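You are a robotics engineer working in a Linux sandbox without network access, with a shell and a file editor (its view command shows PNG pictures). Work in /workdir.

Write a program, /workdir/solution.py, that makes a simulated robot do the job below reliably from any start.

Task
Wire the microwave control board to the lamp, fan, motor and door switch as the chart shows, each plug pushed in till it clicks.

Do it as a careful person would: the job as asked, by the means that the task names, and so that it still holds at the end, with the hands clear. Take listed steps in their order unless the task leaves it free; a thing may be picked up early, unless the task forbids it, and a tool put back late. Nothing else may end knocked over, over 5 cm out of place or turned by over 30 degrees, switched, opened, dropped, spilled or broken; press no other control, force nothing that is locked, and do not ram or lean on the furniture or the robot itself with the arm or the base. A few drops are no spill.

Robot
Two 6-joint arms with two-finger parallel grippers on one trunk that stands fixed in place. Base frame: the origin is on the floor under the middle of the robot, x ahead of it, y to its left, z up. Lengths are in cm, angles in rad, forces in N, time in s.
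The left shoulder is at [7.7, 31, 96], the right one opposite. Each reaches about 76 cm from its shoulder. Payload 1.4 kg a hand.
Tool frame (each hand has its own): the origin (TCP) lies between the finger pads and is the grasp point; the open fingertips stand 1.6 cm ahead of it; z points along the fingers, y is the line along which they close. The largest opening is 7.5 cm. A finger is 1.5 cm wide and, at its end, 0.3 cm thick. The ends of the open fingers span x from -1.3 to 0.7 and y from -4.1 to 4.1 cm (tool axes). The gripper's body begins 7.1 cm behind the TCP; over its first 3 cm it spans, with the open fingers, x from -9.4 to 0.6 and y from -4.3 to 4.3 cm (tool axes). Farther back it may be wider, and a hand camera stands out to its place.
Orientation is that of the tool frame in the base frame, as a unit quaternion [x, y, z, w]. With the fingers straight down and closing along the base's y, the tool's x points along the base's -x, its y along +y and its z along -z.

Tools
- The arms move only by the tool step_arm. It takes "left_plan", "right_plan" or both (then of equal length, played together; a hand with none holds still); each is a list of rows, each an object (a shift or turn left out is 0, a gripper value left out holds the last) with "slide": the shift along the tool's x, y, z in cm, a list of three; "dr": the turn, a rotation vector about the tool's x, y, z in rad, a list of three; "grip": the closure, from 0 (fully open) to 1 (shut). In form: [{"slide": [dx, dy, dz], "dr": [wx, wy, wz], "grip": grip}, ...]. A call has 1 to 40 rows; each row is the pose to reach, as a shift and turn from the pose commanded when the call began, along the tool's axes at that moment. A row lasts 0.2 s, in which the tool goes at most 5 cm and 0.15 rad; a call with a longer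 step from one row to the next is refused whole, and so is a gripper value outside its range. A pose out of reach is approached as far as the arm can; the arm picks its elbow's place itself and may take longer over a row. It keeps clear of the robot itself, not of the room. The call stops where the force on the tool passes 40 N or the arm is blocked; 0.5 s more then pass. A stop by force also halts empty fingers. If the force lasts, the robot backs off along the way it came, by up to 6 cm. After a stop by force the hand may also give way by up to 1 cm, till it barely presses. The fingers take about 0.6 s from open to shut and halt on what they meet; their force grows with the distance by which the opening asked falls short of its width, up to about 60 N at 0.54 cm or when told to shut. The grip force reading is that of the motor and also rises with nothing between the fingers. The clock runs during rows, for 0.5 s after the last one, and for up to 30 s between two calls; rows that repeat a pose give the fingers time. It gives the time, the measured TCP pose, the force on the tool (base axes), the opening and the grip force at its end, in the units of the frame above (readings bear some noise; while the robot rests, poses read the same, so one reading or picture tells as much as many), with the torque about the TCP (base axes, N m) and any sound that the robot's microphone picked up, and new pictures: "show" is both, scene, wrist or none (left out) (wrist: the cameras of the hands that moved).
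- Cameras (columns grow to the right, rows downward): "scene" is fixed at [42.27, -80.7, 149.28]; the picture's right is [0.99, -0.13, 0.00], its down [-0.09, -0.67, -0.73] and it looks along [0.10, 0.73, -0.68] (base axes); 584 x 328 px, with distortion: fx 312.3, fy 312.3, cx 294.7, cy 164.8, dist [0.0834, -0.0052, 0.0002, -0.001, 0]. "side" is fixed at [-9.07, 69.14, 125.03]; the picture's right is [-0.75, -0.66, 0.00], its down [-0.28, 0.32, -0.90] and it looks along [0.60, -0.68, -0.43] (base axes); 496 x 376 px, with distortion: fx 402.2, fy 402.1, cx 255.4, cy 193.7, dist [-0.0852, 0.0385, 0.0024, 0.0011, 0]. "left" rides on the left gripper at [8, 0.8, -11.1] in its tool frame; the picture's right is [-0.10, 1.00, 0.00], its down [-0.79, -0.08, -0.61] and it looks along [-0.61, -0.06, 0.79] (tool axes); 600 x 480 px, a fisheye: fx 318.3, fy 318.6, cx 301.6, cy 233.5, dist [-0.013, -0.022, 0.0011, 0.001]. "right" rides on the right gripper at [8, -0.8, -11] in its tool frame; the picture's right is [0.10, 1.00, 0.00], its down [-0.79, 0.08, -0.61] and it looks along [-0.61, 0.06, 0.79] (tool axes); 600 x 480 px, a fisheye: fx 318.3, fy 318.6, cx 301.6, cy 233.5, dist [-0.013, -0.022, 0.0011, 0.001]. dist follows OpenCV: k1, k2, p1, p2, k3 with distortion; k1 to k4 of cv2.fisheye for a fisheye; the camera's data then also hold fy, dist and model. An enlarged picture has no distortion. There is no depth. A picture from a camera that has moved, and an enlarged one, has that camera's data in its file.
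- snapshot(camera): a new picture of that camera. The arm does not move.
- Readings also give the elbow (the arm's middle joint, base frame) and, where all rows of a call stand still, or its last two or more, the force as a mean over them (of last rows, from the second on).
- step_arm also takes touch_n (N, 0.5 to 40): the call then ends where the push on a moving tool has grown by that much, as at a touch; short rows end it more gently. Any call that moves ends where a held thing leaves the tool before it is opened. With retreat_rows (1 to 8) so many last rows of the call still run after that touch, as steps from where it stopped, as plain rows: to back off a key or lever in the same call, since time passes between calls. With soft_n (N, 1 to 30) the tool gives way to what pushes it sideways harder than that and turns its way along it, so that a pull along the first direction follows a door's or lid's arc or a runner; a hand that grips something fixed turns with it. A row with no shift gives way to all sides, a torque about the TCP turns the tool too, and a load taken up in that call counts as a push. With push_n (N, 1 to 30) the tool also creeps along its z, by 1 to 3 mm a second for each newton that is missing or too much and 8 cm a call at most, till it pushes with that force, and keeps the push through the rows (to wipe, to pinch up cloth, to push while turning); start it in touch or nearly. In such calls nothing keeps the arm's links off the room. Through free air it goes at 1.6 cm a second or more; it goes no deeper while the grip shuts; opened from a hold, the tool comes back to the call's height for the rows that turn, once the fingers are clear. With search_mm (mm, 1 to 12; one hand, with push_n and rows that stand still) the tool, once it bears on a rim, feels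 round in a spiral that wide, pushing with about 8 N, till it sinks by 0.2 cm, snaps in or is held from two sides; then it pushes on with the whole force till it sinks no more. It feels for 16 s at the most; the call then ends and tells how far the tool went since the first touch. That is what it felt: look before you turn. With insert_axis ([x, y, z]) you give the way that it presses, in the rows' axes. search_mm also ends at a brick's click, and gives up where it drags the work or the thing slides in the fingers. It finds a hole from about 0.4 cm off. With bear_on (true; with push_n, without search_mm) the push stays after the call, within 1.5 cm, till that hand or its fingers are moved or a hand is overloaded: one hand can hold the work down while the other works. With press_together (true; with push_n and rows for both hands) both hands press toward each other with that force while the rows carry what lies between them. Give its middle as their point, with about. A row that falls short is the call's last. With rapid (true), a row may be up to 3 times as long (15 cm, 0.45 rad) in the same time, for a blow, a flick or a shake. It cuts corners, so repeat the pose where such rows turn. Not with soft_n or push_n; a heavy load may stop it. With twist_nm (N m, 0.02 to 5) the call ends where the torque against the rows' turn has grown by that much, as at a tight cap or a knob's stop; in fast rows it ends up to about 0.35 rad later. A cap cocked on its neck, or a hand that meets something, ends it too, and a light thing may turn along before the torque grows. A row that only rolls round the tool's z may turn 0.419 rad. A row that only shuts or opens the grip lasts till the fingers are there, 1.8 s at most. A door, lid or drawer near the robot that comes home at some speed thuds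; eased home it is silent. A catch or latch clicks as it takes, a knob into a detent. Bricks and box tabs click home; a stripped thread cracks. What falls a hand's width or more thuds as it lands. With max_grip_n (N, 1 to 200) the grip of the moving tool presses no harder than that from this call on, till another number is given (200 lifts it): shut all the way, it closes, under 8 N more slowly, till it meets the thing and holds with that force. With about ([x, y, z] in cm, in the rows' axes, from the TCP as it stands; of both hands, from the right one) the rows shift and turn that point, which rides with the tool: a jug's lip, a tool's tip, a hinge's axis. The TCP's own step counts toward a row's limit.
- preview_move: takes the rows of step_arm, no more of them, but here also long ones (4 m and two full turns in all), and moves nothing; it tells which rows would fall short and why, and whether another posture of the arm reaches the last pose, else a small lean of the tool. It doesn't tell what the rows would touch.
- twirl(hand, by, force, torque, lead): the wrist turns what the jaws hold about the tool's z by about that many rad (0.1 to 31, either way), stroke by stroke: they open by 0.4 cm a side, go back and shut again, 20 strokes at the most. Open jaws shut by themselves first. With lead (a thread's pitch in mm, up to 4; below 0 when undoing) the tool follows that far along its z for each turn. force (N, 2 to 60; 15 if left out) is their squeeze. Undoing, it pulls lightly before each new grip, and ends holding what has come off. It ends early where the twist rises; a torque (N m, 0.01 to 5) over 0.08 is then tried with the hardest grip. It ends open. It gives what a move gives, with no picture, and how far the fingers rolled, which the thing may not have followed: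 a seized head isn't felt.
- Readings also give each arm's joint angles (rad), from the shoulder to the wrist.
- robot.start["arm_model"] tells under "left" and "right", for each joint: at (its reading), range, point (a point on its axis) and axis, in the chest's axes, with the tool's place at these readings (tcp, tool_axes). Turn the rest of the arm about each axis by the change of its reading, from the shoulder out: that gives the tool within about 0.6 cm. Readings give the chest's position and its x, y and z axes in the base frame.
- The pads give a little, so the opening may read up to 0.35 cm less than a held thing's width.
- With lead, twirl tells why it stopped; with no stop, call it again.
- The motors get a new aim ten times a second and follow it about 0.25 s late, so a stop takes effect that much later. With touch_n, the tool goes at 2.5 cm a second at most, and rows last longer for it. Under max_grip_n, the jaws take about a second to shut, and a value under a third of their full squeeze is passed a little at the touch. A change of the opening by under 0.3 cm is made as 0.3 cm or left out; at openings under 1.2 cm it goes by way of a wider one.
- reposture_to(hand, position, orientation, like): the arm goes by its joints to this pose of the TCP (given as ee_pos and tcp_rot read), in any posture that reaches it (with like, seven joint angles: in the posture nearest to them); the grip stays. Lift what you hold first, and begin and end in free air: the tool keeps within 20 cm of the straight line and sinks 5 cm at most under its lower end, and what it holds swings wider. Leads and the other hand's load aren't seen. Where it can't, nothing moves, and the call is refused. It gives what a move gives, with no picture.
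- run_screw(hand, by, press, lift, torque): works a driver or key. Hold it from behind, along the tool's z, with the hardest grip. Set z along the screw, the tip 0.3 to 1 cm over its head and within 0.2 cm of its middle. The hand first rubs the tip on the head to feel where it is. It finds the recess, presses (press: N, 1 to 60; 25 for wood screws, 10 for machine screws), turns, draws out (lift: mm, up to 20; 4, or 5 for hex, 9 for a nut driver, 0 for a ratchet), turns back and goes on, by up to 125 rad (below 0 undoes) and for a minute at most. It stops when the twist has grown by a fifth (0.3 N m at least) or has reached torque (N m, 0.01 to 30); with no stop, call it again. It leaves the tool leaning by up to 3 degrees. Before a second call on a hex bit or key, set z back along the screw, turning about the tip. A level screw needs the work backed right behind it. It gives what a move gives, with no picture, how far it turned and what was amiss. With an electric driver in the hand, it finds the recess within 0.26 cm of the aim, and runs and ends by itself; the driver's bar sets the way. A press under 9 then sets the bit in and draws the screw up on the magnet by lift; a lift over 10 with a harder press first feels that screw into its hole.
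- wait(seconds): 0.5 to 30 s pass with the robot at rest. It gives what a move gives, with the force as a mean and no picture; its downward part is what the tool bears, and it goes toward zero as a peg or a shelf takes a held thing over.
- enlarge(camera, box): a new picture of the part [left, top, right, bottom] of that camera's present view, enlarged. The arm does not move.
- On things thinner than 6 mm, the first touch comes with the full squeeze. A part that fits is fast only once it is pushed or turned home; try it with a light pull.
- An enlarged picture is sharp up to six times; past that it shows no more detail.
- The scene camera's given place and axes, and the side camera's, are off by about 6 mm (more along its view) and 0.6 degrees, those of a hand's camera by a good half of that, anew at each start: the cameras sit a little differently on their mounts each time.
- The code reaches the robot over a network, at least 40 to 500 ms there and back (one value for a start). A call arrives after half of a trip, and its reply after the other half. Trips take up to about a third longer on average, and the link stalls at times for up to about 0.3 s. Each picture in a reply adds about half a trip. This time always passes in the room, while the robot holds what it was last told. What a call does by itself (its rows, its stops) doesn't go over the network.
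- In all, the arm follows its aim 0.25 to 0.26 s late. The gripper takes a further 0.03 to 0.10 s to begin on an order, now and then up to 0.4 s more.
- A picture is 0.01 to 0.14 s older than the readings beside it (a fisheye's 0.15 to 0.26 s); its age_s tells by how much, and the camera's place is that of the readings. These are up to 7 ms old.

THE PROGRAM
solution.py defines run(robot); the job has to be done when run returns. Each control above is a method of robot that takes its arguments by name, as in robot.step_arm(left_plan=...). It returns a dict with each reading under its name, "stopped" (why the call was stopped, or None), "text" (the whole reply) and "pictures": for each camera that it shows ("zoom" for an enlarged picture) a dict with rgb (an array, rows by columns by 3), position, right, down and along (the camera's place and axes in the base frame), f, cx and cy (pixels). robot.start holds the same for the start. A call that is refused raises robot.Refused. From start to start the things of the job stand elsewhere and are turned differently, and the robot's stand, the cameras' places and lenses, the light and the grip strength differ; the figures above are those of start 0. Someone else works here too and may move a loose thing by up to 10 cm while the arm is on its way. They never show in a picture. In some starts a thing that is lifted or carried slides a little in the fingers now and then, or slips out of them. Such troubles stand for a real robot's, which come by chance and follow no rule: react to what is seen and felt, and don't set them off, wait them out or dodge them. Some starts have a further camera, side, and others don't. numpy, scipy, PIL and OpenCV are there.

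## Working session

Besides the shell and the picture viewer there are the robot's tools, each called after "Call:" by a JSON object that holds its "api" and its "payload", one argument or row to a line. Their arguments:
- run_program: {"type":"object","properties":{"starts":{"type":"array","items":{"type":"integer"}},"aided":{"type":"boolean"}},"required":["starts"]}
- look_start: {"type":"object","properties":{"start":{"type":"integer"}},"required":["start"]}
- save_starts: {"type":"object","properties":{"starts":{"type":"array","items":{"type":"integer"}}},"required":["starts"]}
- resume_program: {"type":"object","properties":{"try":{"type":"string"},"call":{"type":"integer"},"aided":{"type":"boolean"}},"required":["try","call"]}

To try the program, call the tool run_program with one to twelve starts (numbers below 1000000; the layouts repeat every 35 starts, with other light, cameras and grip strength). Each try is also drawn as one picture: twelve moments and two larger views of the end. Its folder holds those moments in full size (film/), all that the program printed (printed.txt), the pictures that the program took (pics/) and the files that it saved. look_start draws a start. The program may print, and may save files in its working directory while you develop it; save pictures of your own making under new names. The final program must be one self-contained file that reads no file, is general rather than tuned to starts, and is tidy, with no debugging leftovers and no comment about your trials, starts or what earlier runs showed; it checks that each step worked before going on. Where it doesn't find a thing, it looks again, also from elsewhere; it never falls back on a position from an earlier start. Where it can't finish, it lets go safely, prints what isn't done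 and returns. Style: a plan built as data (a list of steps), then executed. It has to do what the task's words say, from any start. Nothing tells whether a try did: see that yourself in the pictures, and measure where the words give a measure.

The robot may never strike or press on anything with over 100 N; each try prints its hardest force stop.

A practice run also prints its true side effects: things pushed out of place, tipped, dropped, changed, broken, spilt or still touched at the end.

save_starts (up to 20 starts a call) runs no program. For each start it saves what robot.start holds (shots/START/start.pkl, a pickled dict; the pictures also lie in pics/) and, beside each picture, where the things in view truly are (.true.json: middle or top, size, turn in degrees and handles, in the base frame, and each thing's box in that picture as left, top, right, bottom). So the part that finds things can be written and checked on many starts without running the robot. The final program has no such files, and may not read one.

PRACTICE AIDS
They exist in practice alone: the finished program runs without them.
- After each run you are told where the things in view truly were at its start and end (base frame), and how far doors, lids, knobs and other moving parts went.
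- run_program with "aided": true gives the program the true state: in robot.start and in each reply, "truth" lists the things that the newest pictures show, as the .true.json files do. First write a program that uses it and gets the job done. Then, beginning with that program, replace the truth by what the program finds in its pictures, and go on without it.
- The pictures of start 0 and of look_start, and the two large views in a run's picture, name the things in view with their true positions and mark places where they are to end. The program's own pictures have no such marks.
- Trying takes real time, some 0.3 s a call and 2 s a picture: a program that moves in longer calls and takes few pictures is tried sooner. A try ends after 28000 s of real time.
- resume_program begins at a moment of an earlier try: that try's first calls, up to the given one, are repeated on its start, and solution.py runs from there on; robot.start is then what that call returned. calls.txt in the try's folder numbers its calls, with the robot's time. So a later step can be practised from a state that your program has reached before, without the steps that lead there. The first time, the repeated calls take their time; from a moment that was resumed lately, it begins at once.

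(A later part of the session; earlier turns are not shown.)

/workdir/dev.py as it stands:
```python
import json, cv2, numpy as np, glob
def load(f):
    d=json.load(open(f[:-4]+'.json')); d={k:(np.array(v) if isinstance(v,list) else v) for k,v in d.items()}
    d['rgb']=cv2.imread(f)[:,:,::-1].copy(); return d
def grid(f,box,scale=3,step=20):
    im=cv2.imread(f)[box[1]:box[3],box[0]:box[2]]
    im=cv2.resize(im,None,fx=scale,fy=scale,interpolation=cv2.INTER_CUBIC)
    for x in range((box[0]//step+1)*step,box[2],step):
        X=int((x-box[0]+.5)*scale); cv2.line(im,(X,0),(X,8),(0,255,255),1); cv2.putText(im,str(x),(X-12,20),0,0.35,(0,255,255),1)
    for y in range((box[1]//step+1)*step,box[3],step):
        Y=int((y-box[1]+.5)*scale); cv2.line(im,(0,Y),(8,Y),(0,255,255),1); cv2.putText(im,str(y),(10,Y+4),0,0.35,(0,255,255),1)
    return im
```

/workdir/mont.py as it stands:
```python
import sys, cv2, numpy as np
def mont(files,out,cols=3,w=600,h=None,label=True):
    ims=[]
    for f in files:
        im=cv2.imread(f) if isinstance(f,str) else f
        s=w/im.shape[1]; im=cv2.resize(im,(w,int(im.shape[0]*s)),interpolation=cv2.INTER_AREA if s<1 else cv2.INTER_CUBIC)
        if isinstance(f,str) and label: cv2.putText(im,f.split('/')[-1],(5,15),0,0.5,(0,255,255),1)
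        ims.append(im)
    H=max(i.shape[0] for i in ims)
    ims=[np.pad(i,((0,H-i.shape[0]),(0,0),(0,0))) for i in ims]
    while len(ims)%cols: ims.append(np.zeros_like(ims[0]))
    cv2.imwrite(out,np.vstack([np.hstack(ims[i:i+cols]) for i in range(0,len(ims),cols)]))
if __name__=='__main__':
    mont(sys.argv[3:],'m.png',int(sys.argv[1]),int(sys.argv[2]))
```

```bash
cd /workdir
cat > vis.py <<'EOF'
import cv2
import numpy as np
from scipy.spatial.transform import Rotation as Ro

def rot(v): return Ro.from_rotvec(v).as_matrix()
def rvec(R): return Ro.from_matrix(R).as_rotvec()
def pose(R=np.eye(3), p=(0, 0, 0)):
    T = np.eye(4); T[:3, :3] = R; T[:3, 3] = p
    return T
inv = np.linalg.inv
def apply(T, P): return P @ T[:3, :3].T + T[:3, 3]
def twist(v): return pose(rot(v[3:]), v[:3])
def untwist(T): return np.r_[T[:3, 3], rvec(T[:3, :3])]
def unit(v): return v / np.linalg.norm(v, axis=-1, keepdims=True)

OPP = np.array([[.2, .2, .2], [.71, -.71, 0], [.41, .41, -.82]])
def tone(rgb): return (np.log(np.asarray(rgb, np.float32) + 12) @ OPP.T).astype(np.float32)
PAINT = dict(table=(120, 118, 112), wood=(150, 105, 55), pcb=(20, 90, 40), white=(185, 178, 160), black=(28, 27, 26),
             relay=(30, 55, 110), yellow=(190, 150, 15), blue=(25, 65, 140), red=(160, 25, 22), green=(30, 105, 45), label=(150,145,135))

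class View:
    def __init__(s, pic):
        s.pic = pic
        s.T = pose(Ro.from_matrix(np.array([pic['right'], pic['down'], pic['along']]).T).as_matrix(), pic['position'])
        s.f = np.array([pic['f'], pic.get('fy', pic['f'])]); s.c = np.array([pic['cx'], pic['cy']])
        s.k = pic['dist'] if pic.get('model') == 'fisheye' else None
        s.tone = tone(cv2.GaussianBlur(pic['rgb'].astype(np.float32), (0, 0), 0.7))
        s.h, s.w = s.tone.shape[:2]
    def project(s, X):
        if s.k is None:
            return X[..., :2] / np.maximum(X[..., 2:], 1e-3) * s.f + s.c
        r = np.maximum(np.hypot(X[..., 0], X[..., 1]), 1e-9)
        a = np.minimum(np.arctan2(r, X[..., 2]), 1.4)
        a = a * np.polyval([*s.k[::-1], 1], a * a)
        return X[..., :2] * (a / r)[..., None] * s.f + s.c
    def inside(s, uv, m=3):
        ok = (uv[..., 0] > m) & (uv[..., 0] < s.w - 1 - m) & (uv[..., 1] > m) & (uv[..., 1] < s.h - 1 - m)
        if s.k is not None: ok &= np.linalg.norm(uv - s.c, axis=-1) < s.f[0] * 0.99 - m
        return ok
    def sample(s, img, uv):
        uv = uv.astype(np.float32)
        return cv2.remap(img, uv[..., 0], uv[..., 1], cv2.INTER_LINEAR, borderMode=cv2.BORDER_REPLICATE)

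class Model:
    def __init__(s, boxes, step, ground='table'):
        s.lo = np.array([[b[1][0], b[2][0], b[3][0]] for b in boxes], float)
        s.hi = np.array([[b[1][1], b[2][1], b[3][1]] for b in boxes], float)
        names = [b[0] for b in boxes] + [ground]
        s.tone = np.array([tone(PAINT[n]) if n else [np.nan] * 3 for n in names])
        P, D, I, U = [], [], [], []
        for i, b in enumerate(boxes):
            if not b[0]: continue
            size = s.hi[i] - s.lo[i]
            for ax in range(3):
                if size[ax] < 0.25: continue
                n = int(np.clip(size[ax] / step, 3, 40))
                for c in ((0, 0), (0, 1), (1, 0), (1, 1)):
                    u = np.insert(np.tile(np.array(c, float), (n, 1)), ax, np.linspace(.12, .88, n) if size[ax]<5 else np.linspace(.02,.98,n), axis=1)
                    U.append(u); P.append(s.lo[i] + u * size); D.append(np.tile(np.eye(3)[ax], (n, 1))); I.append([i] * n)
        s.P, s.D, s.I, s.U = np.vstack(P), np.vstack(D), np.concatenate(I), np.vstack(U)
    def cast(s, c, d):
        k = 1 / np.where(np.abs(d) < 1e-9, 1e-9, d)[:, None, :]
        a, b = (s.lo - c) * k, (s.hi - c) * k
        near, far = np.minimum(a, b).max(2), np.maximum(a, b).min(2)
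        t = np.c_[np.where((near <= far) & (near > 0), near, np.inf), np.full(len(d), 1e6)]
        return t.argmin(1), t.min(1)
    def outline(s, T):
        c = inv(T)[:3, 3]
        ray = s.P - c; dist = np.linalg.norm(ray, axis=1)
        side = unit(np.cross(s.D, ray))
        ia, ta = s.cast(c, unit(ray + 0.002 * side)); ib, tb = s.cast(c, unit(ray - 0.002 * side))
        step = s.tone[ia] - s.tone[ib]
        with np.errstate(invalid='ignore'):
            ok = (np.minimum(ta, tb) > dist - 0.03) & (np.linalg.norm(step, axis=1) > 0.12)
        return np.flatnonzero(ok), side[ok], step[ok]

def find_edges(view, T, P, side, step, reach):
    X = apply(T, P); uv = view.project(X)
    tang = np.cross(side, unit(P - inv(T)[:3, 3]))
    t = unit(view.project(apply(T, P + 0.01 * tang)) - uv); n = np.c_[-t[:, 1], t[:, 0]]
    n *= np.sign(((view.project(apply(T, P + 0.01 * side)) - uv) * n).sum(1))[:, None]
    w = 1.0 if view.k is not None else 1.5
    o = np.arange(-reach - 3, reach + 3.1, 0.5)
    pts = uv[:, None] + n[:, None] * o[None, :, None]
    prof = sum(view.sample(view.tone, pts + (t * k * w)[:, None]) for k in (-1, 0, 1)) / 3
    size = np.linalg.norm(step, axis=1)
    prof = (prof * (step / size[:, None] ** 2)[:, None]).sum(2)
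    g = prof[:, 6:] - prof[:, :-6]; o = o[3:-3]
    peak = (g[:, 1:-1] >= g[:, 2:]) & (g[:, 1:-1] > g[:, :-2])
    val = np.where(peak, np.minimum(g[:, 1:-1], 0.6) * (1 - 0.5 * (o[1:-1] / (reach + 1)) ** 2), 0)
    j = val.argmax(1) + 1; r = np.arange(len(j))
    a, b, c = g[r, j - 1], g[r, j], g[r, j + 1]
    off = o[j] + 0.25 * (a - c) / np.minimum(a - 2 * b + c, -1e-6)
    found = val.max(1) > 0.15
    return uv + n * np.where(found, off, 0)[:, None], n, found, view.inside(uv)

def fit(model, views, T, sigma, reaches=(8, 5, 3, 2), hidden=None, T0=None):
    """T: object in camera. sigma: 6 prior spreads in object axes."""
    T0 = T if T0 is None else T0
    for reach in reaches:
        idx, side, step = model.outline(T)
        if hidden is not None:
            ok = ~hidden(apply(T, model.P[idx])); idx, side, step = idx[ok], side[ok], step[ok]
        P = model.P[idx]; sets = []; total = 0
        for v in views:
            sc = max(1, v.f[0] / 640)
            e, n, found, ins = find_edges(v, T, P, side, step, reach * sc)
            ok = found & ins; total += ins.sum()
            sets.append((v, P[ok], e[ok], n[ok], sc, idx[ok]))
        def resid(T): return np.concatenate([((v.project(apply(T, P)) - e) * n).sum(1) / sc for v, P, e, n, sc, _ in sets])
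        for it in range(4):
            r = resid(T)
            J = np.array([(resid(T @ twist(d)) - r) / 1e-4 for d in np.eye(6) * 1e-4]).T
            w = 1 / (1 + (r / (reach * (0.5 if it < 2 else 0.25))) ** 2) ** 2 / 1.0
            H = J.T @ (J * w[:, None]) + np.diag(1 / np.square(sigma))
            T = T @ twist(-np.linalg.solve(H, J.T @ (w * r) + untwist(inv(T0) @ T) / np.square(sigma)))
    r = resid(T)
    fit.sets = sets; fit.r = r
    return T, (np.abs(r) < 1).sum() / max(total, 1), H

G0 = dict(zt=1.9, z0=0.2, xf=-5.6, w=2.4, d=1.7, zs=4.4, zp=2.5, zh=3.4, hw=1.27, hh=.85, y0=20.6, y1=13.0, y2=5.72, y3=1.9,
          px0=-5.55, px1=4.45, py=8.6, rx0=.7, rx1=3.7, ry0=3.52, ry1=6.82, rz=4.7, lw=3.5, lz0=.4, lz1=1.7, bx=5.75)
def rig_boxes(g):
    ys = [g['y0'], g['y1'], g['y2'], g['y3']]; ys += [-y for y in ys[::-1]]
    B = [('wood', (-g['bx'], g['bx']), (-23.5, 23.5), (g['z0'], g['zt'])), ('pcb', (g['px0'], g['px1']), (-g['py'], g['py']), (g['zp'] - .16, g['zp'])),
         ('relay', (g['rx0'], g['rx1']), (g['ry0'], g['ry1']), (g['zp'], g['rz'])),
         (None, (-1.5, 5.7), (9.5, 16.5), (1.9, 7.2)), (None, (0, 4), (18.8, 22.4), (1.9, 7.2)), (None, (-.5, 5), (-15.6, -10.4), (1.9, 4.)),
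         (None, (0, 4), (-22, -19), (1.9, 3.6)), (None, (0.5, 4.2), (-6.8, 2.5), (2.5, 4.3))]
    for i, y in enumerate(ys):
        B += [('white', (g['xf'], g['xf'] + g['d']), (y - g['w'] / 2, y + g['w'] / 2), (g['zp'] if 2 <= i <= 5 else g['zt'], g['zs'])),
              ('black', (g['xf'] - .001, g['xf']), (y - g['hw'] / 2, y + g['hw'] / 2), (g['zh'] - g['hh'] / 2, g['zh'] + g['hh'] / 2)),
              ('label', (-g['bx'] - .001, -g['bx']), (y - g['lw'] / 2, y + g['lw'] / 2), (g['lz0'], g['lz1']))]
    return B

def draw(view, T, model, scale=2, hidden=None):
    im = cv2.resize(view.pic['rgb'][:, :, ::-1], None, fx=scale, fy=scale, interpolation=cv2.INTER_CUBIC)
    idx, _, _ = model.outline(T); X = apply(T, model.P[idx])
    if hidden is not None: X = X[~hidden(X)]
    for u in view.project(X):
        if abs(u).max() < 2000: cv2.circle(im, tuple(np.round((u + .5) * scale - .5).astype(int)), 1, (255, 0, 255), -1)
    return im

def coarse(model, view, T, hidden=None, span=0.13, rolls=(-.07, -.035, 0, .035, .07), zooms=(0,), blur=2.5):
    """best camera turn: edge agreement over a grid of turns"""
    idx, side, step = model.outline(T)
    X = apply(T, model.P[idx]); S = side @ T[:3, :3].T
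    ok = view.inside(view.project(X), -20)
    if hidden is not None: ok &= ~hidden(X)
    k = max(1, ok.sum() // 500)
    X, S, step = X[ok][::k], S[ok][::k], step[ok][::k]
    img = cv2.GaussianBlur(view.tone, (0, 0), blur)
    gx, gy = cv2.Sobel(img, cv2.CV_32F, 1, 0) / 8, cv2.Sobel(img, cv2.CV_32F, 0, 1) / 8
    n = unit(view.project(X + .01 * S) - view.project(X)); want = step / (step ** 2).sum(1)[:, None] * blur * 2.5
    a = np.arange(-span, span + 1e-6, blur / view.f[0] * 1.3)
    turns = Ro.from_rotvec([(x, y, 0) for x in a for y in a]).as_matrix()
    best = (-1e9, None)
    for z in zooms:
        for r in rolls:
            M = pose(rot([0, 0, r]), unit(X.mean(0)) * z)
            uv = view.project(np.einsum('kij,nj->kni', turns, apply(M, X)))
            g = (view.sample(gx, uv) * want).sum(2) * n[:, 0] + (view.sample(gy, uv) * want).sum(2) * n[:, 1]
            sc = (np.clip(g, -.3, .6) * view.inside(uv)).mean(1)
            if sc.max() > best[0]: best = (sc.max(), pose(turns[sc.argmax()]) @ M @ T)
    return best[1], best[0]
EOF
cat > t1.py <<'EOF'
from dev import *; from vis import *; import time, pickle
from mont import mont
rig=Model(rig_boxes(G0),0.35); print(len(rig.P))
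Trig=pose(rot([0,0,np.radians(-8)]),[51.8,-3.4,74])
P='runs/004_start0/pics/'
fs=sorted(glob.glob(P+'*.png')); out=[]; ims=[]
for a,b in zip(fs,fs[1:]):
    if 'zoom' in b and b[-12:-9] not in ('016','018'):
        pa=[f for f in fs if f<b and ('left' in f or 'right' in f)][-1]
        va,vb=View(load(pa)),View(load(b))
        T0=inv(va.T)@Trig; t=time.time()
        T,sc=coarse(rig,va,T0,zooms=(-1,0,1))
        T,q,H=fit(rig,[va,vb],T,[3,3,3,.2,.2,.2])
        E=Trig@inv(T); print(pa[-13:],round(sc,2),round(q,2),(E[:3,3]-va.T[:3,3]).round(2),np.degrees(rvec(E[:3,:3]@va.T[:3,:3].T)).round(2),round(time.time()-t,1))
        out.append((pa,b,T)); ims.append(draw(vb,T,rig)[400:1000])
pickle.dump(out,open('fits.pkl','wb'))
mont(ims[:1]+ims[3:4]+ims[5:6]+ims[9:],'m.png',2,900)
EOF
python3 t1.py
```

```text
1788
/001_left.png 0.25 0.55 [-0.52 -0.49  0.79] [ 0.11 -0.8   3.38] 0.8
/003_left.png 0.25 0.45 [-0.87 -0.58  0.06] [-0.14 -2.93  3.71] 0.8
/006_left.png 0.17 0.58 [-0.14 -0.7   0.68] [ 1.25 -0.49  3.7 ] 0.8
/008_left.png 0.18 0.34 [ 0.83 -0.76 -0.5 ] [ 0.26 -5.62  3.18] 0.8
/010_left.png 0.09 0.18 [-0.57 -0.18  1.12] [1.03 0.28 3.2 ] 1.4
021_right.png 0.24 0.59 [-1.08 -0.17  0.55] [ 0.3  -0.46  1.89] 0.8
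023_right.png 0.21 0.5 [-0.98  0.37  0.51] [-0.38 -0.72  1.17] 0.8
026_right.png 0.16 0.41 [-0.58 -0.04  0.68] [0.08 0.23 1.19] 1.3
028_right.png 0.13 0.31 [-0.62 -0.63 -1.43] [ 0.43 -7.26  1.73] 0.8
030_right.png 0.11 0.19 [-0.38 -0.68  0.43] [-0.03 -0.78  2.06] 0.7
```

View /workdir/m.png

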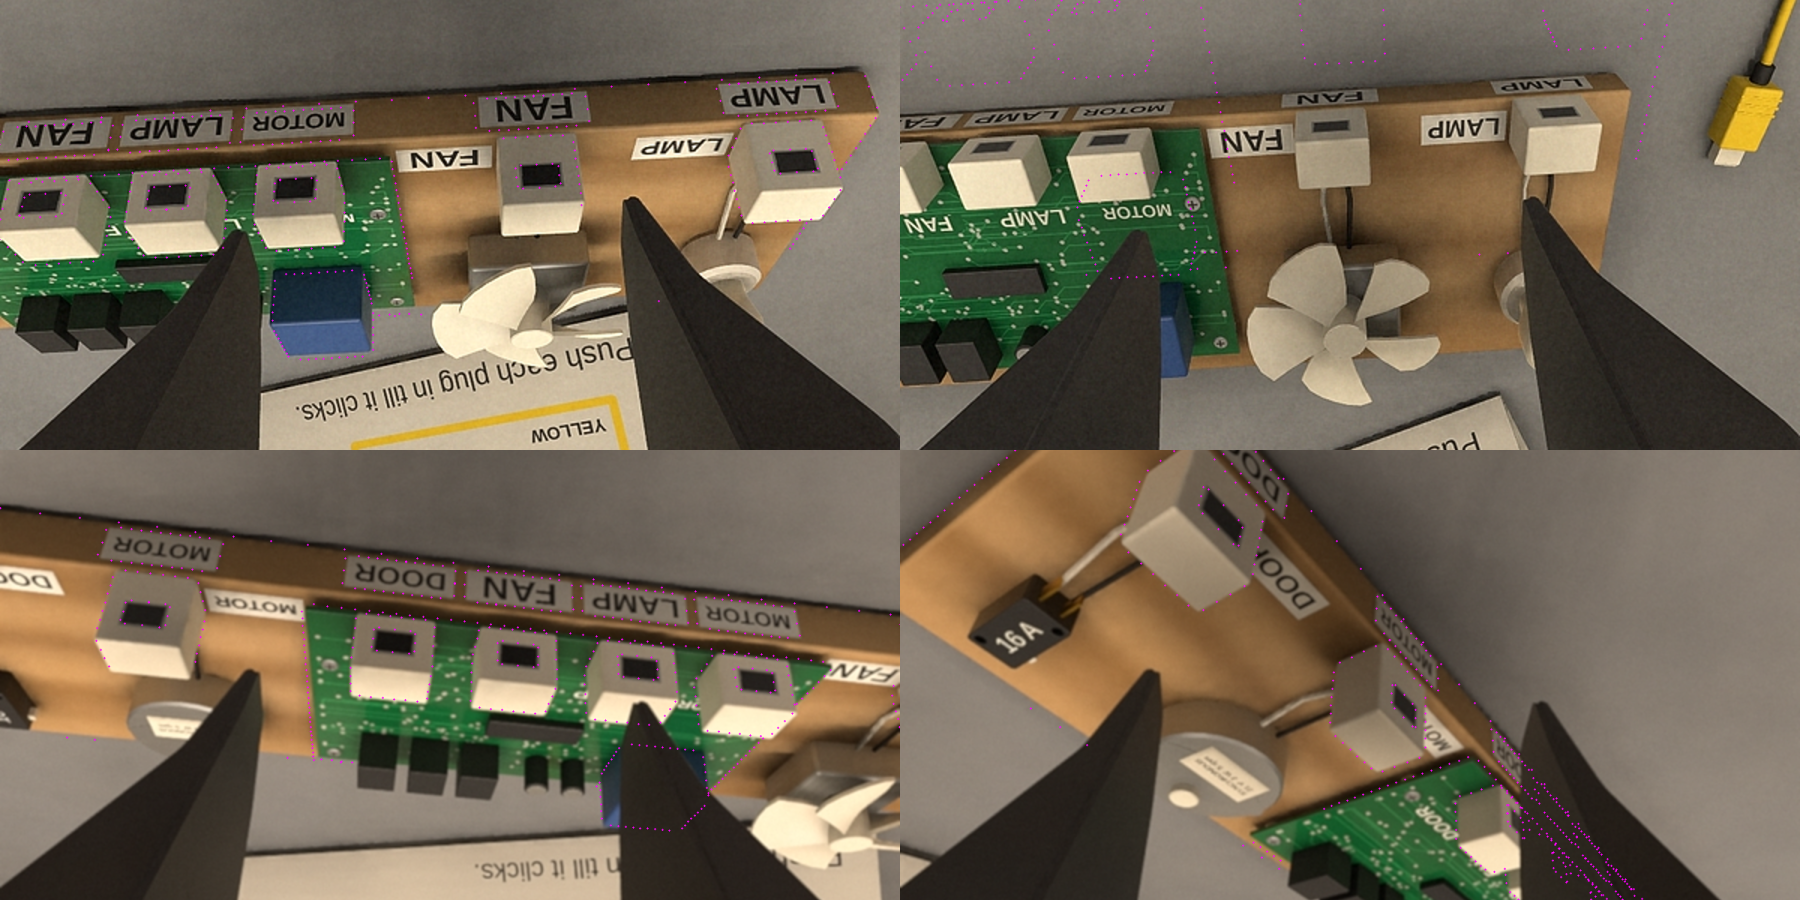

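```bash
cd /workdir; cd runs/004_start0/pics; for f in 00[6-9]*.json 028*.json 029*.json; do echo $f $(cut -c1-130 $f); done; cd /workdir; cat >> vis.py <<'EOF'

def gripper_shadow(mount, width):
    """mount: camera in tool. -> test of camera points hidden by the gripper"""
    c = mount[:3, 3]
    def hidden(X):
        d = apply(mount, X) - c
        with np.errstate(divide='ignore', invalid='ignore'):
            t = (0.65 - c[0]) / d[:, 0]; y, z = np.abs(c[1] + t * d[:, 1]) - width / 2, c[2] + t * d[:, 2]
            out = (t > 0) & (t < 1.1) & ((z < -3.3) & (y<3.6) | (z < 1.8) & (y > -0.1) & (y < 0.45 + 0.4 * (1.6 - z)))
            for s in (-1, 1):
                t = (s * (width / 2 - 0.1) - c[1]) / d[:, 1]; x, z = c[0] + t * d[:, 0], c[2] + t * d[:, 2]
                out |= (t > 0) & (t < 1) & (z < 1.8) & (x < 0.8) & (x > z - 2.1)
        return out
    return hidden
def nominal_mount(h):
    s = 1 if h == 'left' else -1
    R = np.array([[-0.1 * s, 1, 0], [-0.79, -0.08 * s, -0.61], [-0.61, -0.06 * s, 0.79]]).T
    return pose(Ro.from_matrix(R).as_matrix(), [8, 0.8 * s, -11.05])
EOF
python3 -c "
from vis import *; import pickle
for i in (0,1,2,3):
  s=pickle.load(open(f'shots/{i}/start.pkl','rb'))
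  for h in ('left','right'):
    T=pose(Ro.from_quat(s[h+'_tcp_rot']).as_matrix(),s[h+'_ee_pos']); M=inv(T)@View(s['pictures'][h]).T
    print(h,M[:3,3].round(2),np.degrees(rvec(M[:3,:3]@nominal_mount(h)[:3,:3].T)).round(2))
"
```

```text
006_left.json {"position": [34.37, 18.14, 92.58], "right": [0.2255, 0.9738, 0.0293], "down": [0.6371, -0.1701, 0.7518], "along": [0.7371, -0.150
007_zoom.json {"position": [34.37, 18.15, 92.58], "right": [0.227, 0.9734, 0.0288], "down": [0.6372, -0.1707, 0.7516], "along": [0.7366, -0.1523
008_left.json {"position": [38.85, 12.58, 101.02], "right": [0.2439, 0.9698, -0.0044], "down": [0.7647, -0.1895, 0.6158], "along": [0.5964, -0.1
009_zoom.json {"position": [38.3, 12.75, 101.36], "right": [0.2382, 0.9712, -0.0003], "down": [0.799, -0.1959, 0.5685], "along": [0.5522, -0.135
028_right.json {"position": [37.04, -16.53, 103.7], "right": [0.034, 0.9991, 0.0262], "down": [0.8568, -0.0426, 0.5138], "along": [0.5145, 0.0049
029_zoom.json {"position": [36.7, -16.56, 104.17], "right": [0.037, 0.9992, 0.0162], "down": [0.877, -0.0402, 0.4787], "along": [0.4789, -0.0036
left [  7.99   0.78 -11.09] [-0.06 -0.02 -0.15]
right [  7.96  -0.75 -11.07] [-0.09 -0.01  0.13]
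left [  7.97   0.74 -10.85] [ 0.11 -0.02 -0.14]
right [  8.14  -0.84 -11.1 ] [-0.16 -0.07  0.07]
left [  8.02   0.86 -11.1 ] [-0.09 -0.04 -0.15]
right [  7.82  -0.67 -10.84] [-0.16 -0.12  0.11]
left [  8.02   0.74 -11.12] [ 0.15 -0.   -0.19]
right [  8.05  -0.86 -11.07] [ 0.   -0.13  0.03]
```

```bash
cd /workdir; cat > ba1.py <<'EOF'
from dev import *; from vis import *; import time, pickle
from scipy.optimize import least_squares
g=dict(G0); keys=[k for k in g if k not in('z0',)]
Trig=pose(rot([0,0,np.radians(-8)]),[51.8,-3.4,74])
groups=[]
for P in ('runs/004_start0/pics/','runs/003_start0/pics/'):
  fs=sorted(glob.glob(P+'*.png'))
  for b in fs:
    if 'zoom' in b and b[-12:-9] not in (('016','018') if '004_s' in b else ('010','013')):
        pa=[f for f in fs if f<b and ('left' in f or 'right' in f)][-1]
        va,vb=View(load(pa)),View(load(b)); h='left' if 'left' in pa else 'right'
        vs=[va,vb] if np.abs(va.T-vb.T).max()<0.02 else [vb]
        hid=gripper_shadow(nominal_mount(h),7.5)
        rig=Model(rig_boxes(g),0.35)
        T,sc=coarse(rig,va,inv(va.T)@Trig,hid,zooms=(-1,0,1))
        if len(vs)==1: T,sc=coarse(rig,vb,T,hid,blur=4)
        groups.append([vs,hid,T,b])
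for rnd in range(3):
    rig=Model(rig_boxes(g),0.35); S=[]
    for G in groups:
        G[2],q,H=fit(rig,G[0],G[2],[3,3,3,.2,.2,.2],hidden=G[1],reaches=(8,5,3,2) if rnd==0 else (3,2)); S.append(fit.sets)
        print(round(q,2),end=' ')
    def res(v):
        B=rig_boxes({**g,**dict(zip(keys,v))})
        lo=np.array([[b[1][0],b[2][0],b[3][0]] for b in B]); hi=np.array([[b[1][1],b[2][1],b[3][1]] for b in B])
        P=lo[rig.I]+rig.U*(hi-lo)[rig.I]; r=[]
        for j,(G,sets) in enumerate(zip(groups,S)):
            T=G[2]@twist(v[len(keys)+6*j:][:6])
            for vw,_,e,n,sc,idx in sets: r.append(((vw.project(apply(T,P[idx]))-e)*n).sum(1)/sc*(1 if vw.k is None else .5))
        r.append([30*(v[keys.index('zt')]-1.9),30*(v[keys.index('bx')]-5.75)])
        return np.concatenate(r)
    s=least_squares(res,np.r_[[g[k] for k in keys],np.zeros(6*len(groups))],loss='cauchy',f_scale=0.5,max_nfev=12)
    g.update(zip(keys,s.x)); print({k:round(float(v),3) for k,v in g.items()},np.median(np.abs(s.fun)))
    for j,G in enumerate(groups): G[2]=G[2]@twist(s.x[len(keys)+6*j:][:6])
for vs,hid,T,b in groups:
    E=Trig@inv(T); va=vs[-1]; print(b[-13:],(E[:3,3]-va.T[:3,3]).round(2),np.degrees(rvec(E[:3,:3]@va.T[:3,:3].T)).round(2))
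rig=Model(rig_boxes(g),0.15)
ims=[draw(G[0][-1],G[2],rig,3,G[1]) for G in groups]
cv2.imwrite('m.png',np.vstack([ims[0][720:1320],ims[-1][500:1100]]))
EOF
time python3 ba1.py
```

```text
0.76 0.45 0.63 0.2 0.74 0.61 0.53 0.67 0.57 0.42 0.65 0.66 {'zt': 2.024, 'z0': 0.2, 'xf': -5.709, 'w': 2.383, 'd': 1.714, 'zs': 4.577, 'zp': 2.623, 'zh': 3.553, 'hw': 1.138, 'hh': 0.726, 'y0': 20.536, 'y1': 13.015, 'y2': 5.711, 'y3': 1.902, 'px0': -5.581, 'px1': 4.072, 'py': 8.486, 'rx0': 0.697, 'rx1': 3.267, 'ry0': 3.455, 'ry1': 6.788, 'rz': 5.046, 'lw': 3.444, 'lz0': 0.477, 'lz1': 1.717, 'bx': 5.731} 0.30999069447395955
0.92 0.53 0.68 0.19 0.89 0.75 0.59 0.93 0.7 0.55 0.77 0.73 {'zt': 2.038, 'z0': 0.2, 'xf': -5.728, 'w': 2.383, 'd': 1.71, 'zs': 4.593, 'zp': 2.629, 'zh': 3.564, 'hw': 1.131, 'hh': 0.72, 'y0': 20.541, 'y1': 13.024, 'y2': 5.71, 'y3': 1.903, 'px0': -5.593, 'px1': 4.03, 'py': 8.482, 'rx0': 0.75, 'rx1': 3.471, 'ry0': 3.483, 'ry1': 6.788, 'rz': 5.01, 'lw': 3.442, 'lz0': 0.481, 'lz1': 1.718, 'bx': 5.736} 0.30508927671324704
0.95 0.53 0.66 0.2 0.89 0.76 0.57 0.93 0.69 0.56 0.77 0.74 {'zt': 2.04, 'z0': 0.2, 'xf': -5.727, 'w': 2.382, 'd': 1.71, 'zs': 4.596, 'zp': 2.632, 'zh': 3.567, 'hw': 1.13, 'hh': 0.721, 'y0': 20.54, 'y1': 13.024, 'y2': 5.71, 'y3': 1.903, 'px0': -5.592, 'px1': 3.903, 'py': 8.482, 'rx0': 0.744, 'rx1': 3.475, 'ry0': 3.481, 'ry1': 6.786, 'rz': 5.007, 'lw': 3.442, 'lz0': 0.483, 'lz1': 1.72, 'bx': 5.735} 0.30241004357532814
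/002_zoom.png [-0.97 -0.64  0.36] [-0.14 -2.36  3.84]
/005_zoom.png [-0.91 -0.61  0.18] [ 0.06 -2.8   3.67]
/007_zoom.png [-0.64 -0.84  0.59] [ 1.3  -1.64  4.  ]
/009_zoom.png [ 1.22 -2.03 -0.77] [ 3.73 -1.81  0.33]
/012_zoom.png [-0.99 -0.25  0.81] [ 0.61 -1.23  3.52]
/022_zoom.png [-1.41 -0.01  0.16] [-0.1  -1.69  1.7 ]
/025_zoom.png [-1.38  0.27  0.27] [-0.39 -1.91  1.44]
/027_zoom.png [-1.17  0.    0.29] [-0.32 -1.92  1.71]
/029_zoom.png [-0.86 -0.07  0.14] [ 0.41 -3.23  1.8 ]
/032_zoom.png [-0.9  -0.4   0.55] [-0.87 -2.02  1.66]
/003_zoom.png [-0.67 -0.65  0.34] [ 1.75 -2.39  3.28]
/005_zoom.png [-0.91 -0.5   0.16] [-0.81 -2.4   3.31]
real	0m20.345s
user	0m25.802s
sys	0m0.377s
```

View /workdir/m.png

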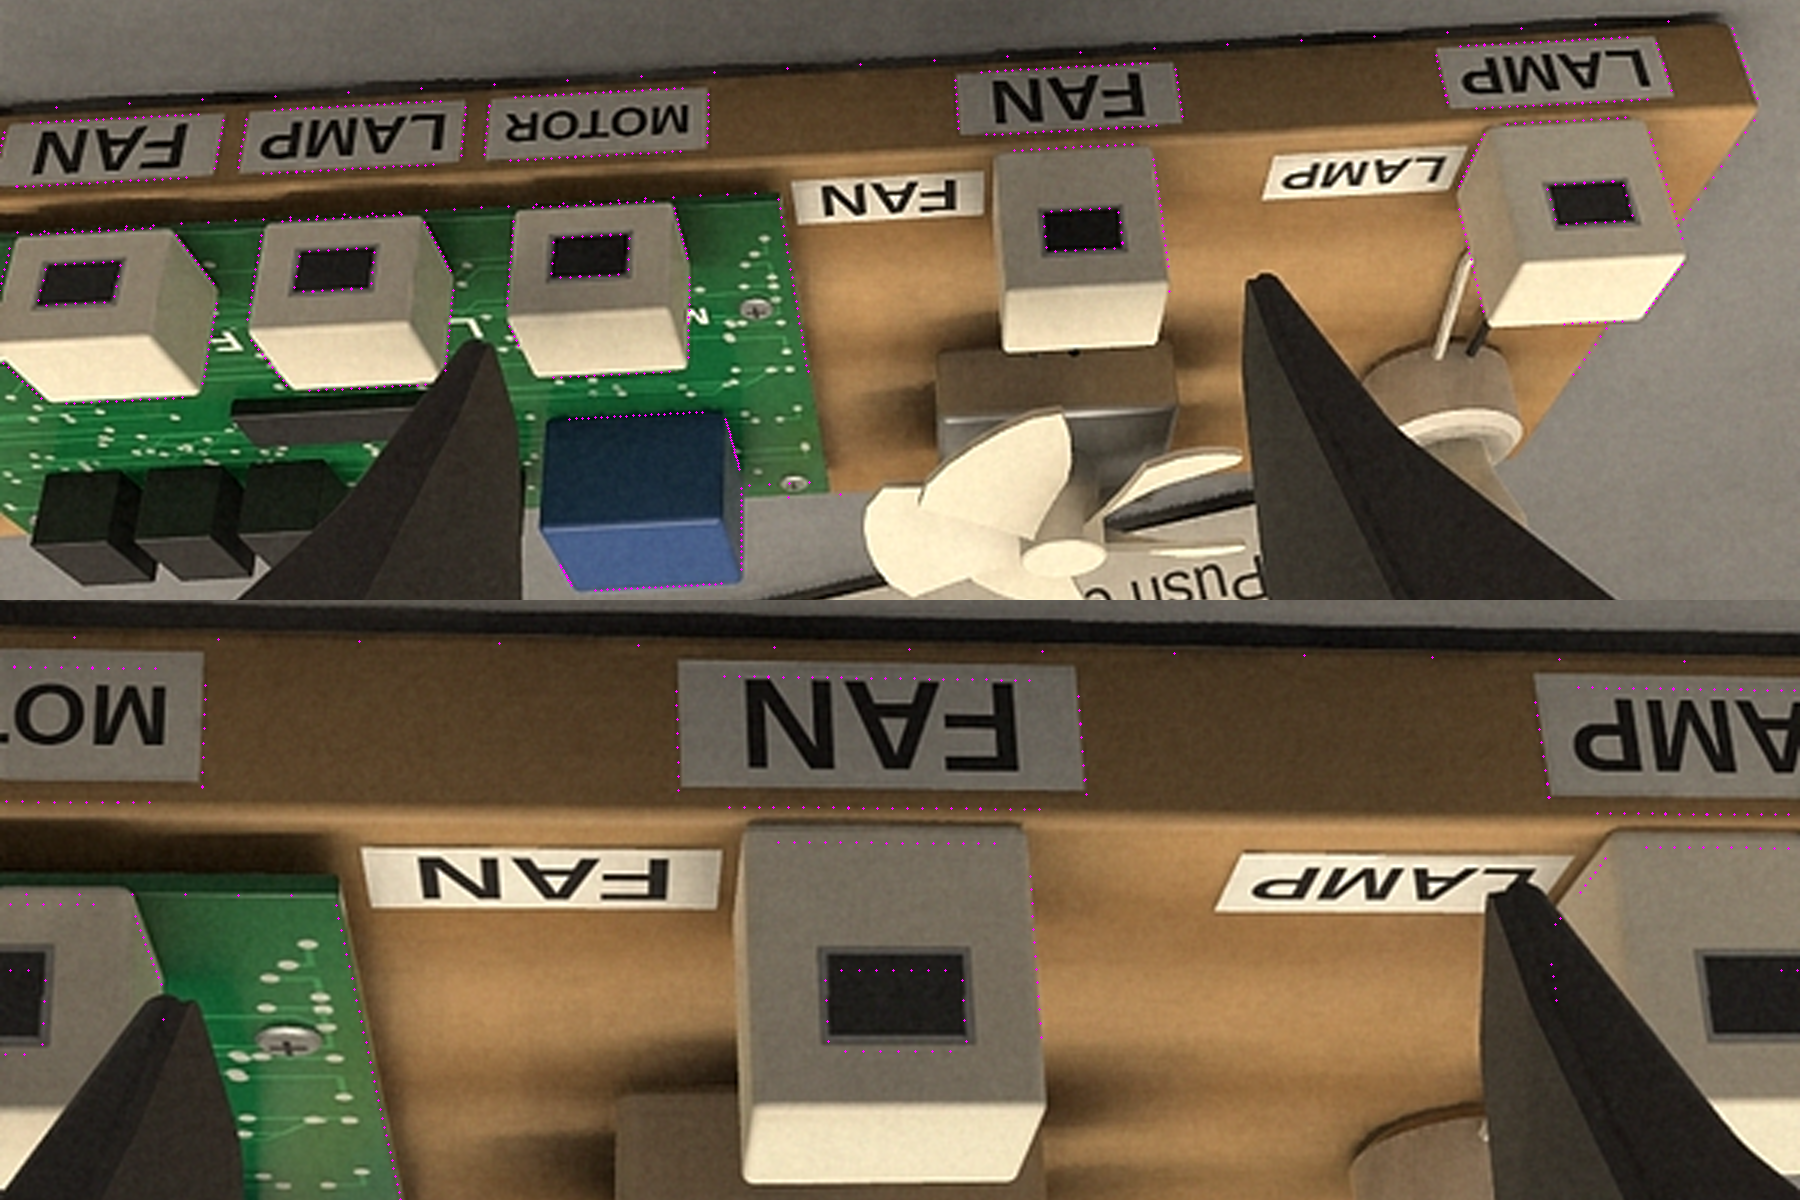

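```bash
cd /workdir; python3 - <<'EOF'
import re
s=open('vis.py').read()
a=s.index('G0 = dict('); b=s.index('def rig_boxes')
s=s[:a]+"""G0 = dict(zt=2.0, z0=0.2, xf=-5.72, w=2.38, d=1.7, zs=4.58, zp=2.62, zh=3.56, hw=1.13, hh=.72, y0=20.5, y1=13.0, y2=5.7, y3=1.9,
          px0=-5.6, px1=4.0, py=8.47, rx0=.75, rx1=3.47, ry0=3.48, ry1=6.78, rz=5.0, lw=3.44, lz0=.48, lz1=1.72, bx=5.74)
"""+s[b:]
open('vis.py','w').write(s)
from dev import *
P='runs/004_start0/pics/'
a=grid(P+'018_zoom.png',(190,130,490,470),3); b=grid(P+'016_zoom.png',(190,130,490,470),3)
cv2.imwrite('m.png',np.hstack([a,b]))
print(open(P+'018_zoom.json').read(),open(P+'016_zoom.json').read())
EOF
```

```text
{"position": [53.67, 39.01, 84.3], "right": [0.9703, -0.2137, 0.1135], "down": [-0.2157, -0.5515, 0.8059], "along": [-0.1096, -0.8063, -0.5812], "f": 860.3, "cx": 305.0, "cy": 405.5, "age_s": 0.192} {"position": [43.97, 33.1, 89.6], "right": [0.3698, 0.9291, 0.0083], "down": [0.7679, -0.3106, 0.5602], "along": [0.523, -0.2008, -0.8284], "f": 877.8, "cx": 304.9, "cy": 342.9, "age_s": 0.19}
```

View /workdir/m.png

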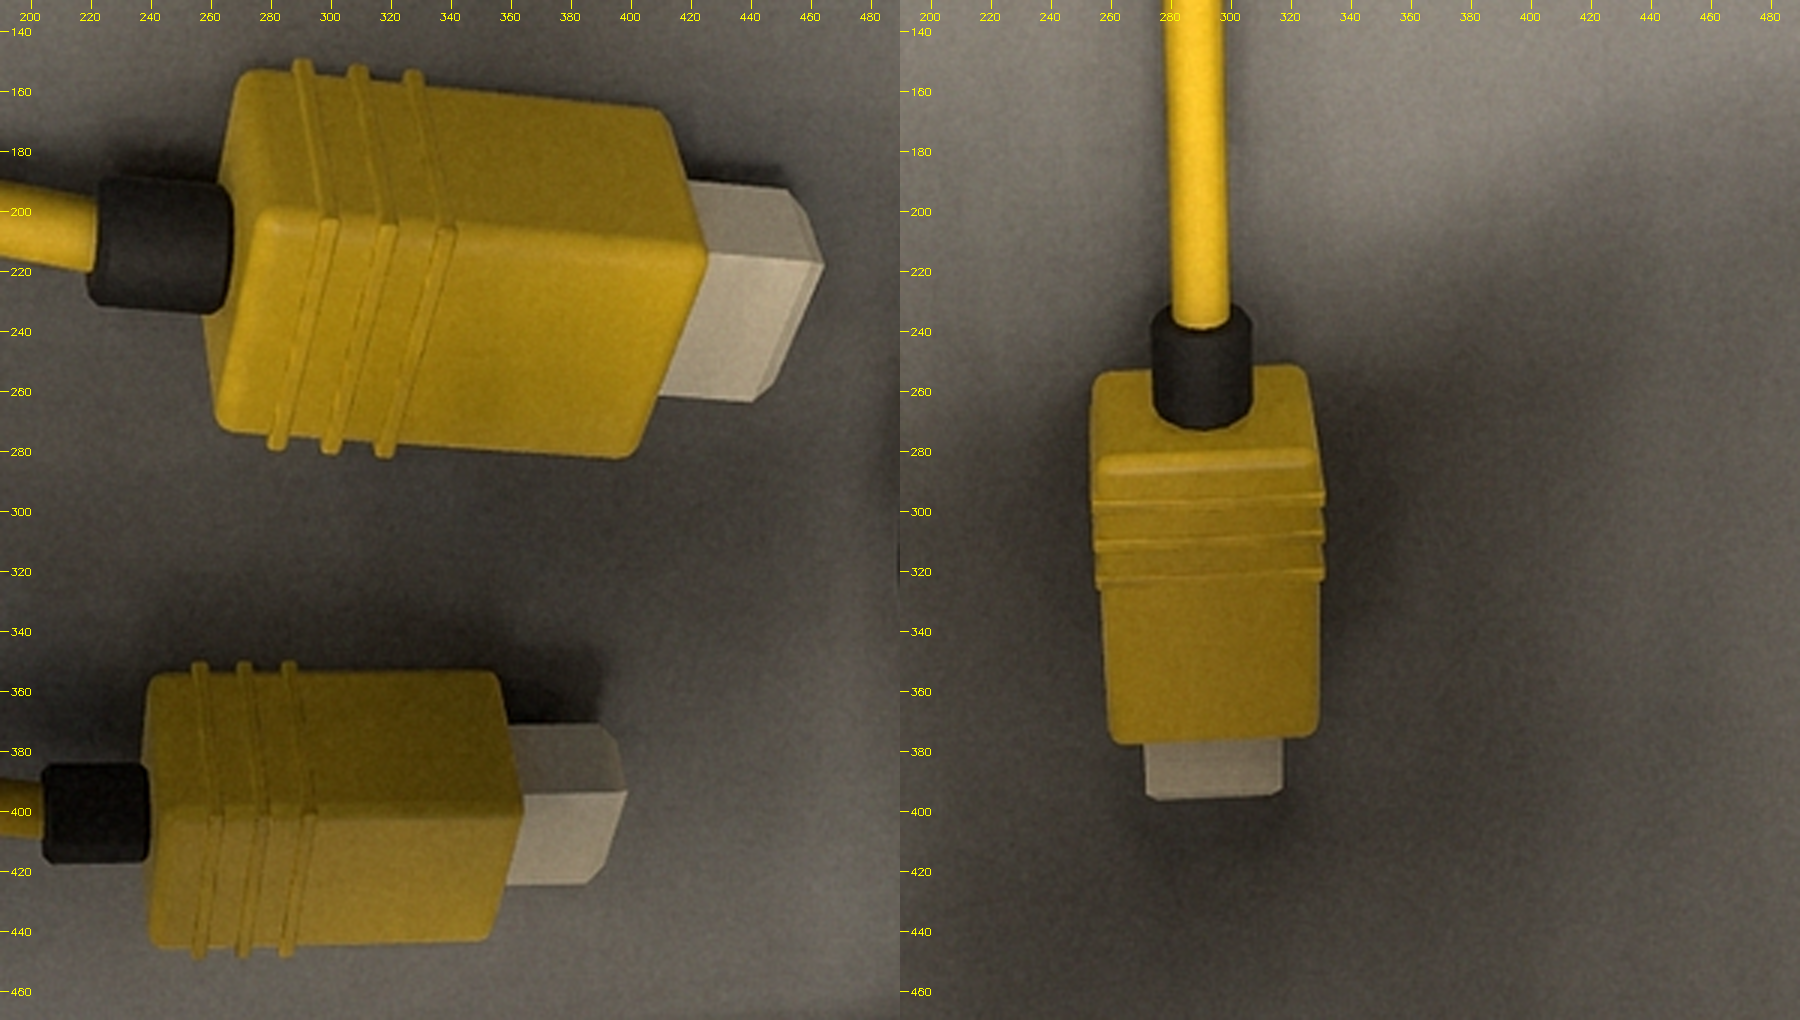

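```bash
cd /workdir; python3 - <<'EOF'
s=open('vis.py').read()
s=s.replace("""        s.P, s.D, s.I, s.U = np.vstack(P), np.vstack(D), np.concatenate(I), np.vstack(U)
""","""        s.P, s.D, s.I, s.U = np.vstack(P), np.vstack(D), np.concatenate(I), np.vstack(U)
        s.r = np.array([b[4] if len(b) > 4 else 0 for b in boxes])
""")
s=s.replace("""        return np.flatnonzero(ok), side[ok], step[ok]
""","""        inward = (ia == s.I) * 1.0 - (ib == s.I)
        s.inset = side * (inward * s.r[s.I] * (np.abs(side).sum(1) - 1))[:, None]
        return np.flatnonzero(ok), side[ok], step[ok]
""")
s=s.replace("P = model.P[idx]; sets","P = (model.P + model.inset)[idx]; sets")
s=s.replace("X = apply(T, model.P[idx])\n    if hidden is not None: X = X","X = apply(T, (model.P + model.inset)[idx])\n    if hidden is not None: X = X")
s+='''
GP = dict(x1=0.8, w=1.4, h=1.2, nw=1.0, nh=.6, r=.1, nx=1.57)
def plug_boxes(g, colour):
    w, h = g['w'] / 2, g['h'] / 2
    return [(colour, (-1.6, g['x1']), (-w, w), (-h, h), g['r']), ('white', (g['x1'] - .01, g['nx']), (-g['nw'] / 2, g['nw'] / 2), (-g['nh'] / 2, g['nh'] / 2), 0.02),
            (None, (-1.35, -.55), (-w - .05, w + .05), (-h - .05, h + .05)), (None, (-2.3, -1.6), (-.32, .32), (-.32, .32))]
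'''
open('vis.py','w').write(s)
EOF
cat > ba2.py <<'EOF'
from dev import *; from vis import *; import time, pickle
from scipy.optimize import least_squares
g=dict(GP); keys=['x1','w','h','nw','nh','r']
groups=[]
for f,uv,yaw in (('004_start0/pics/018',(358,220),-21),('004_start0/pics/018',(318,398),-16),('004_start0/pics/016',(293,325),-18),('003_start0/pics/010',(258,70),-18)):
    v=View(load('runs/'+f+'_zoom.png'))
    d=v.T[:3,:3]@np.r_[(np.array(uv)-v.c)/v.f,1]; p=v.T[:3,3]+d*(74.6-v.T[2,3])/d[2]
    T=inv(v.T)@pose(rot([0,0,np.radians(yaw-3)]),p)
    m=Model(plug_boxes(g,'yellow'),0.05)
    T,sc=coarse(m,v,T,span=.03,rolls=(-.05,0,.05),zooms=(-1,-.5,0,.5,1))
    groups.append([v,T])
for rnd in range(3):
    m=Model(plug_boxes(g,'yellow'),0.05); S=[]
    for G in groups:
        G[1],q,H=fit(m,[G[0]],G[1],[2,2,2,.1,.1,.2],reaches=(8,5,3,2)); S.append((fit.sets,m.inset/g['r']*(m.I==0)[:,None]))
        print(round(q,2),end=' ')
    def res(v):
        gg={**g,**dict(zip(keys,v))}; B=plug_boxes(gg,'yellow')
        lo=np.array([[b[1][0],b[2][0],b[3][0]] for b in B]); hi=np.array([[b[1][1],b[2][1],b[3][1]] for b in B])
        P=lo[m.I]+m.U*(hi-lo)[m.I]; r=[]
        for j,(G,(sets,ins)) in enumerate(zip(groups,S)):
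            T=G[1]@twist(v[len(keys)+6*j:][:6])
            for vw,_,e,n,sc,idx in sets: r.append(((vw.project(apply(T,(P+ins*gg['r'])[idx]))-e)*n).sum(1)/sc)
        return np.concatenate(r)
    s=least_squares(res,np.r_[[g[k] for k in keys],np.zeros(6*len(groups))],loss='cauchy',f_scale=0.5,max_nfev=22)
    g.update(zip(keys,s.x)); print({k:round(float(v),3) for k,v in g.items()},np.median(np.abs(s.fun)))
    for j,G in enumerate(groups): G[1]=G[1]@twist(s.x[len(keys)+6*j:][:6])
m=Model(plug_boxes(g,'yellow'),0.05)
for v,T in groups:
    E=v.T@T; print(E[:3,3].round(2),Ro.from_matrix(E[:3,:3]).as_euler('xyz',degrees=True).round(1))
print(inv(groups[0][1])@groups[1][1])
cv2.imwrite('m.png',np.hstack([draw(*groups[0],m,3)[400:900,600:1450],draw(*groups[2],m,3)[700:1200,700:1100]]))
EOF
time python3 ba2.py
```

```text
0.64 0.74 1.0 0.89 {'x1': 0.781, 'w': 1.466, 'h': 1.307, 'nw': 1.003, 'nh': 0.628, 'r': 0.088, 'nx': 1.57} 0.11206964966811335
0.98 0.97 1.0 0.97 {'x1': 0.77, 'w': 1.463, 'h': 1.296, 'nw': 1.006, 'nh': 0.63, 'r': 0.068, 'nx': 1.57} 0.12295315434917316
0.98 0.97 1.0 0.97 {'x1': 0.77, 'w': 1.463, 'h': 1.3, 'nw': 1.004, 'nh': 0.63, 'r': 0.072, 'nx': 1.57} 0.11686135791519409
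[53.67 29.1  73.77] [ -3.    0.8 -25.1]
[52.   24.64 73.84] [ -3.3  -0.1 -19.6]
[53.55 29.13 73.79] [ -2.6   3.2 -20.9]
[53.84 29.46 73.88] [ -1.7   3.3 -20.6]
[[ 9.95266044e-01 -9.52079892e-02 -1.95176969e-02  3.81993924e-01]
 [ 9.52906104e-02  9.95443874e-01  3.34564207e-03 -4.74931584e+00]
 [ 1.91102400e-02 -5.18965720e-03  9.99803914e-01 -1.75181378e-01]
 [ 0.00000000e+00  0.00000000e+00  0.00000000e+00  1.00000000e+00]]
real	0m1.062s
user	0m1.277s
sys	0m0.084s
```

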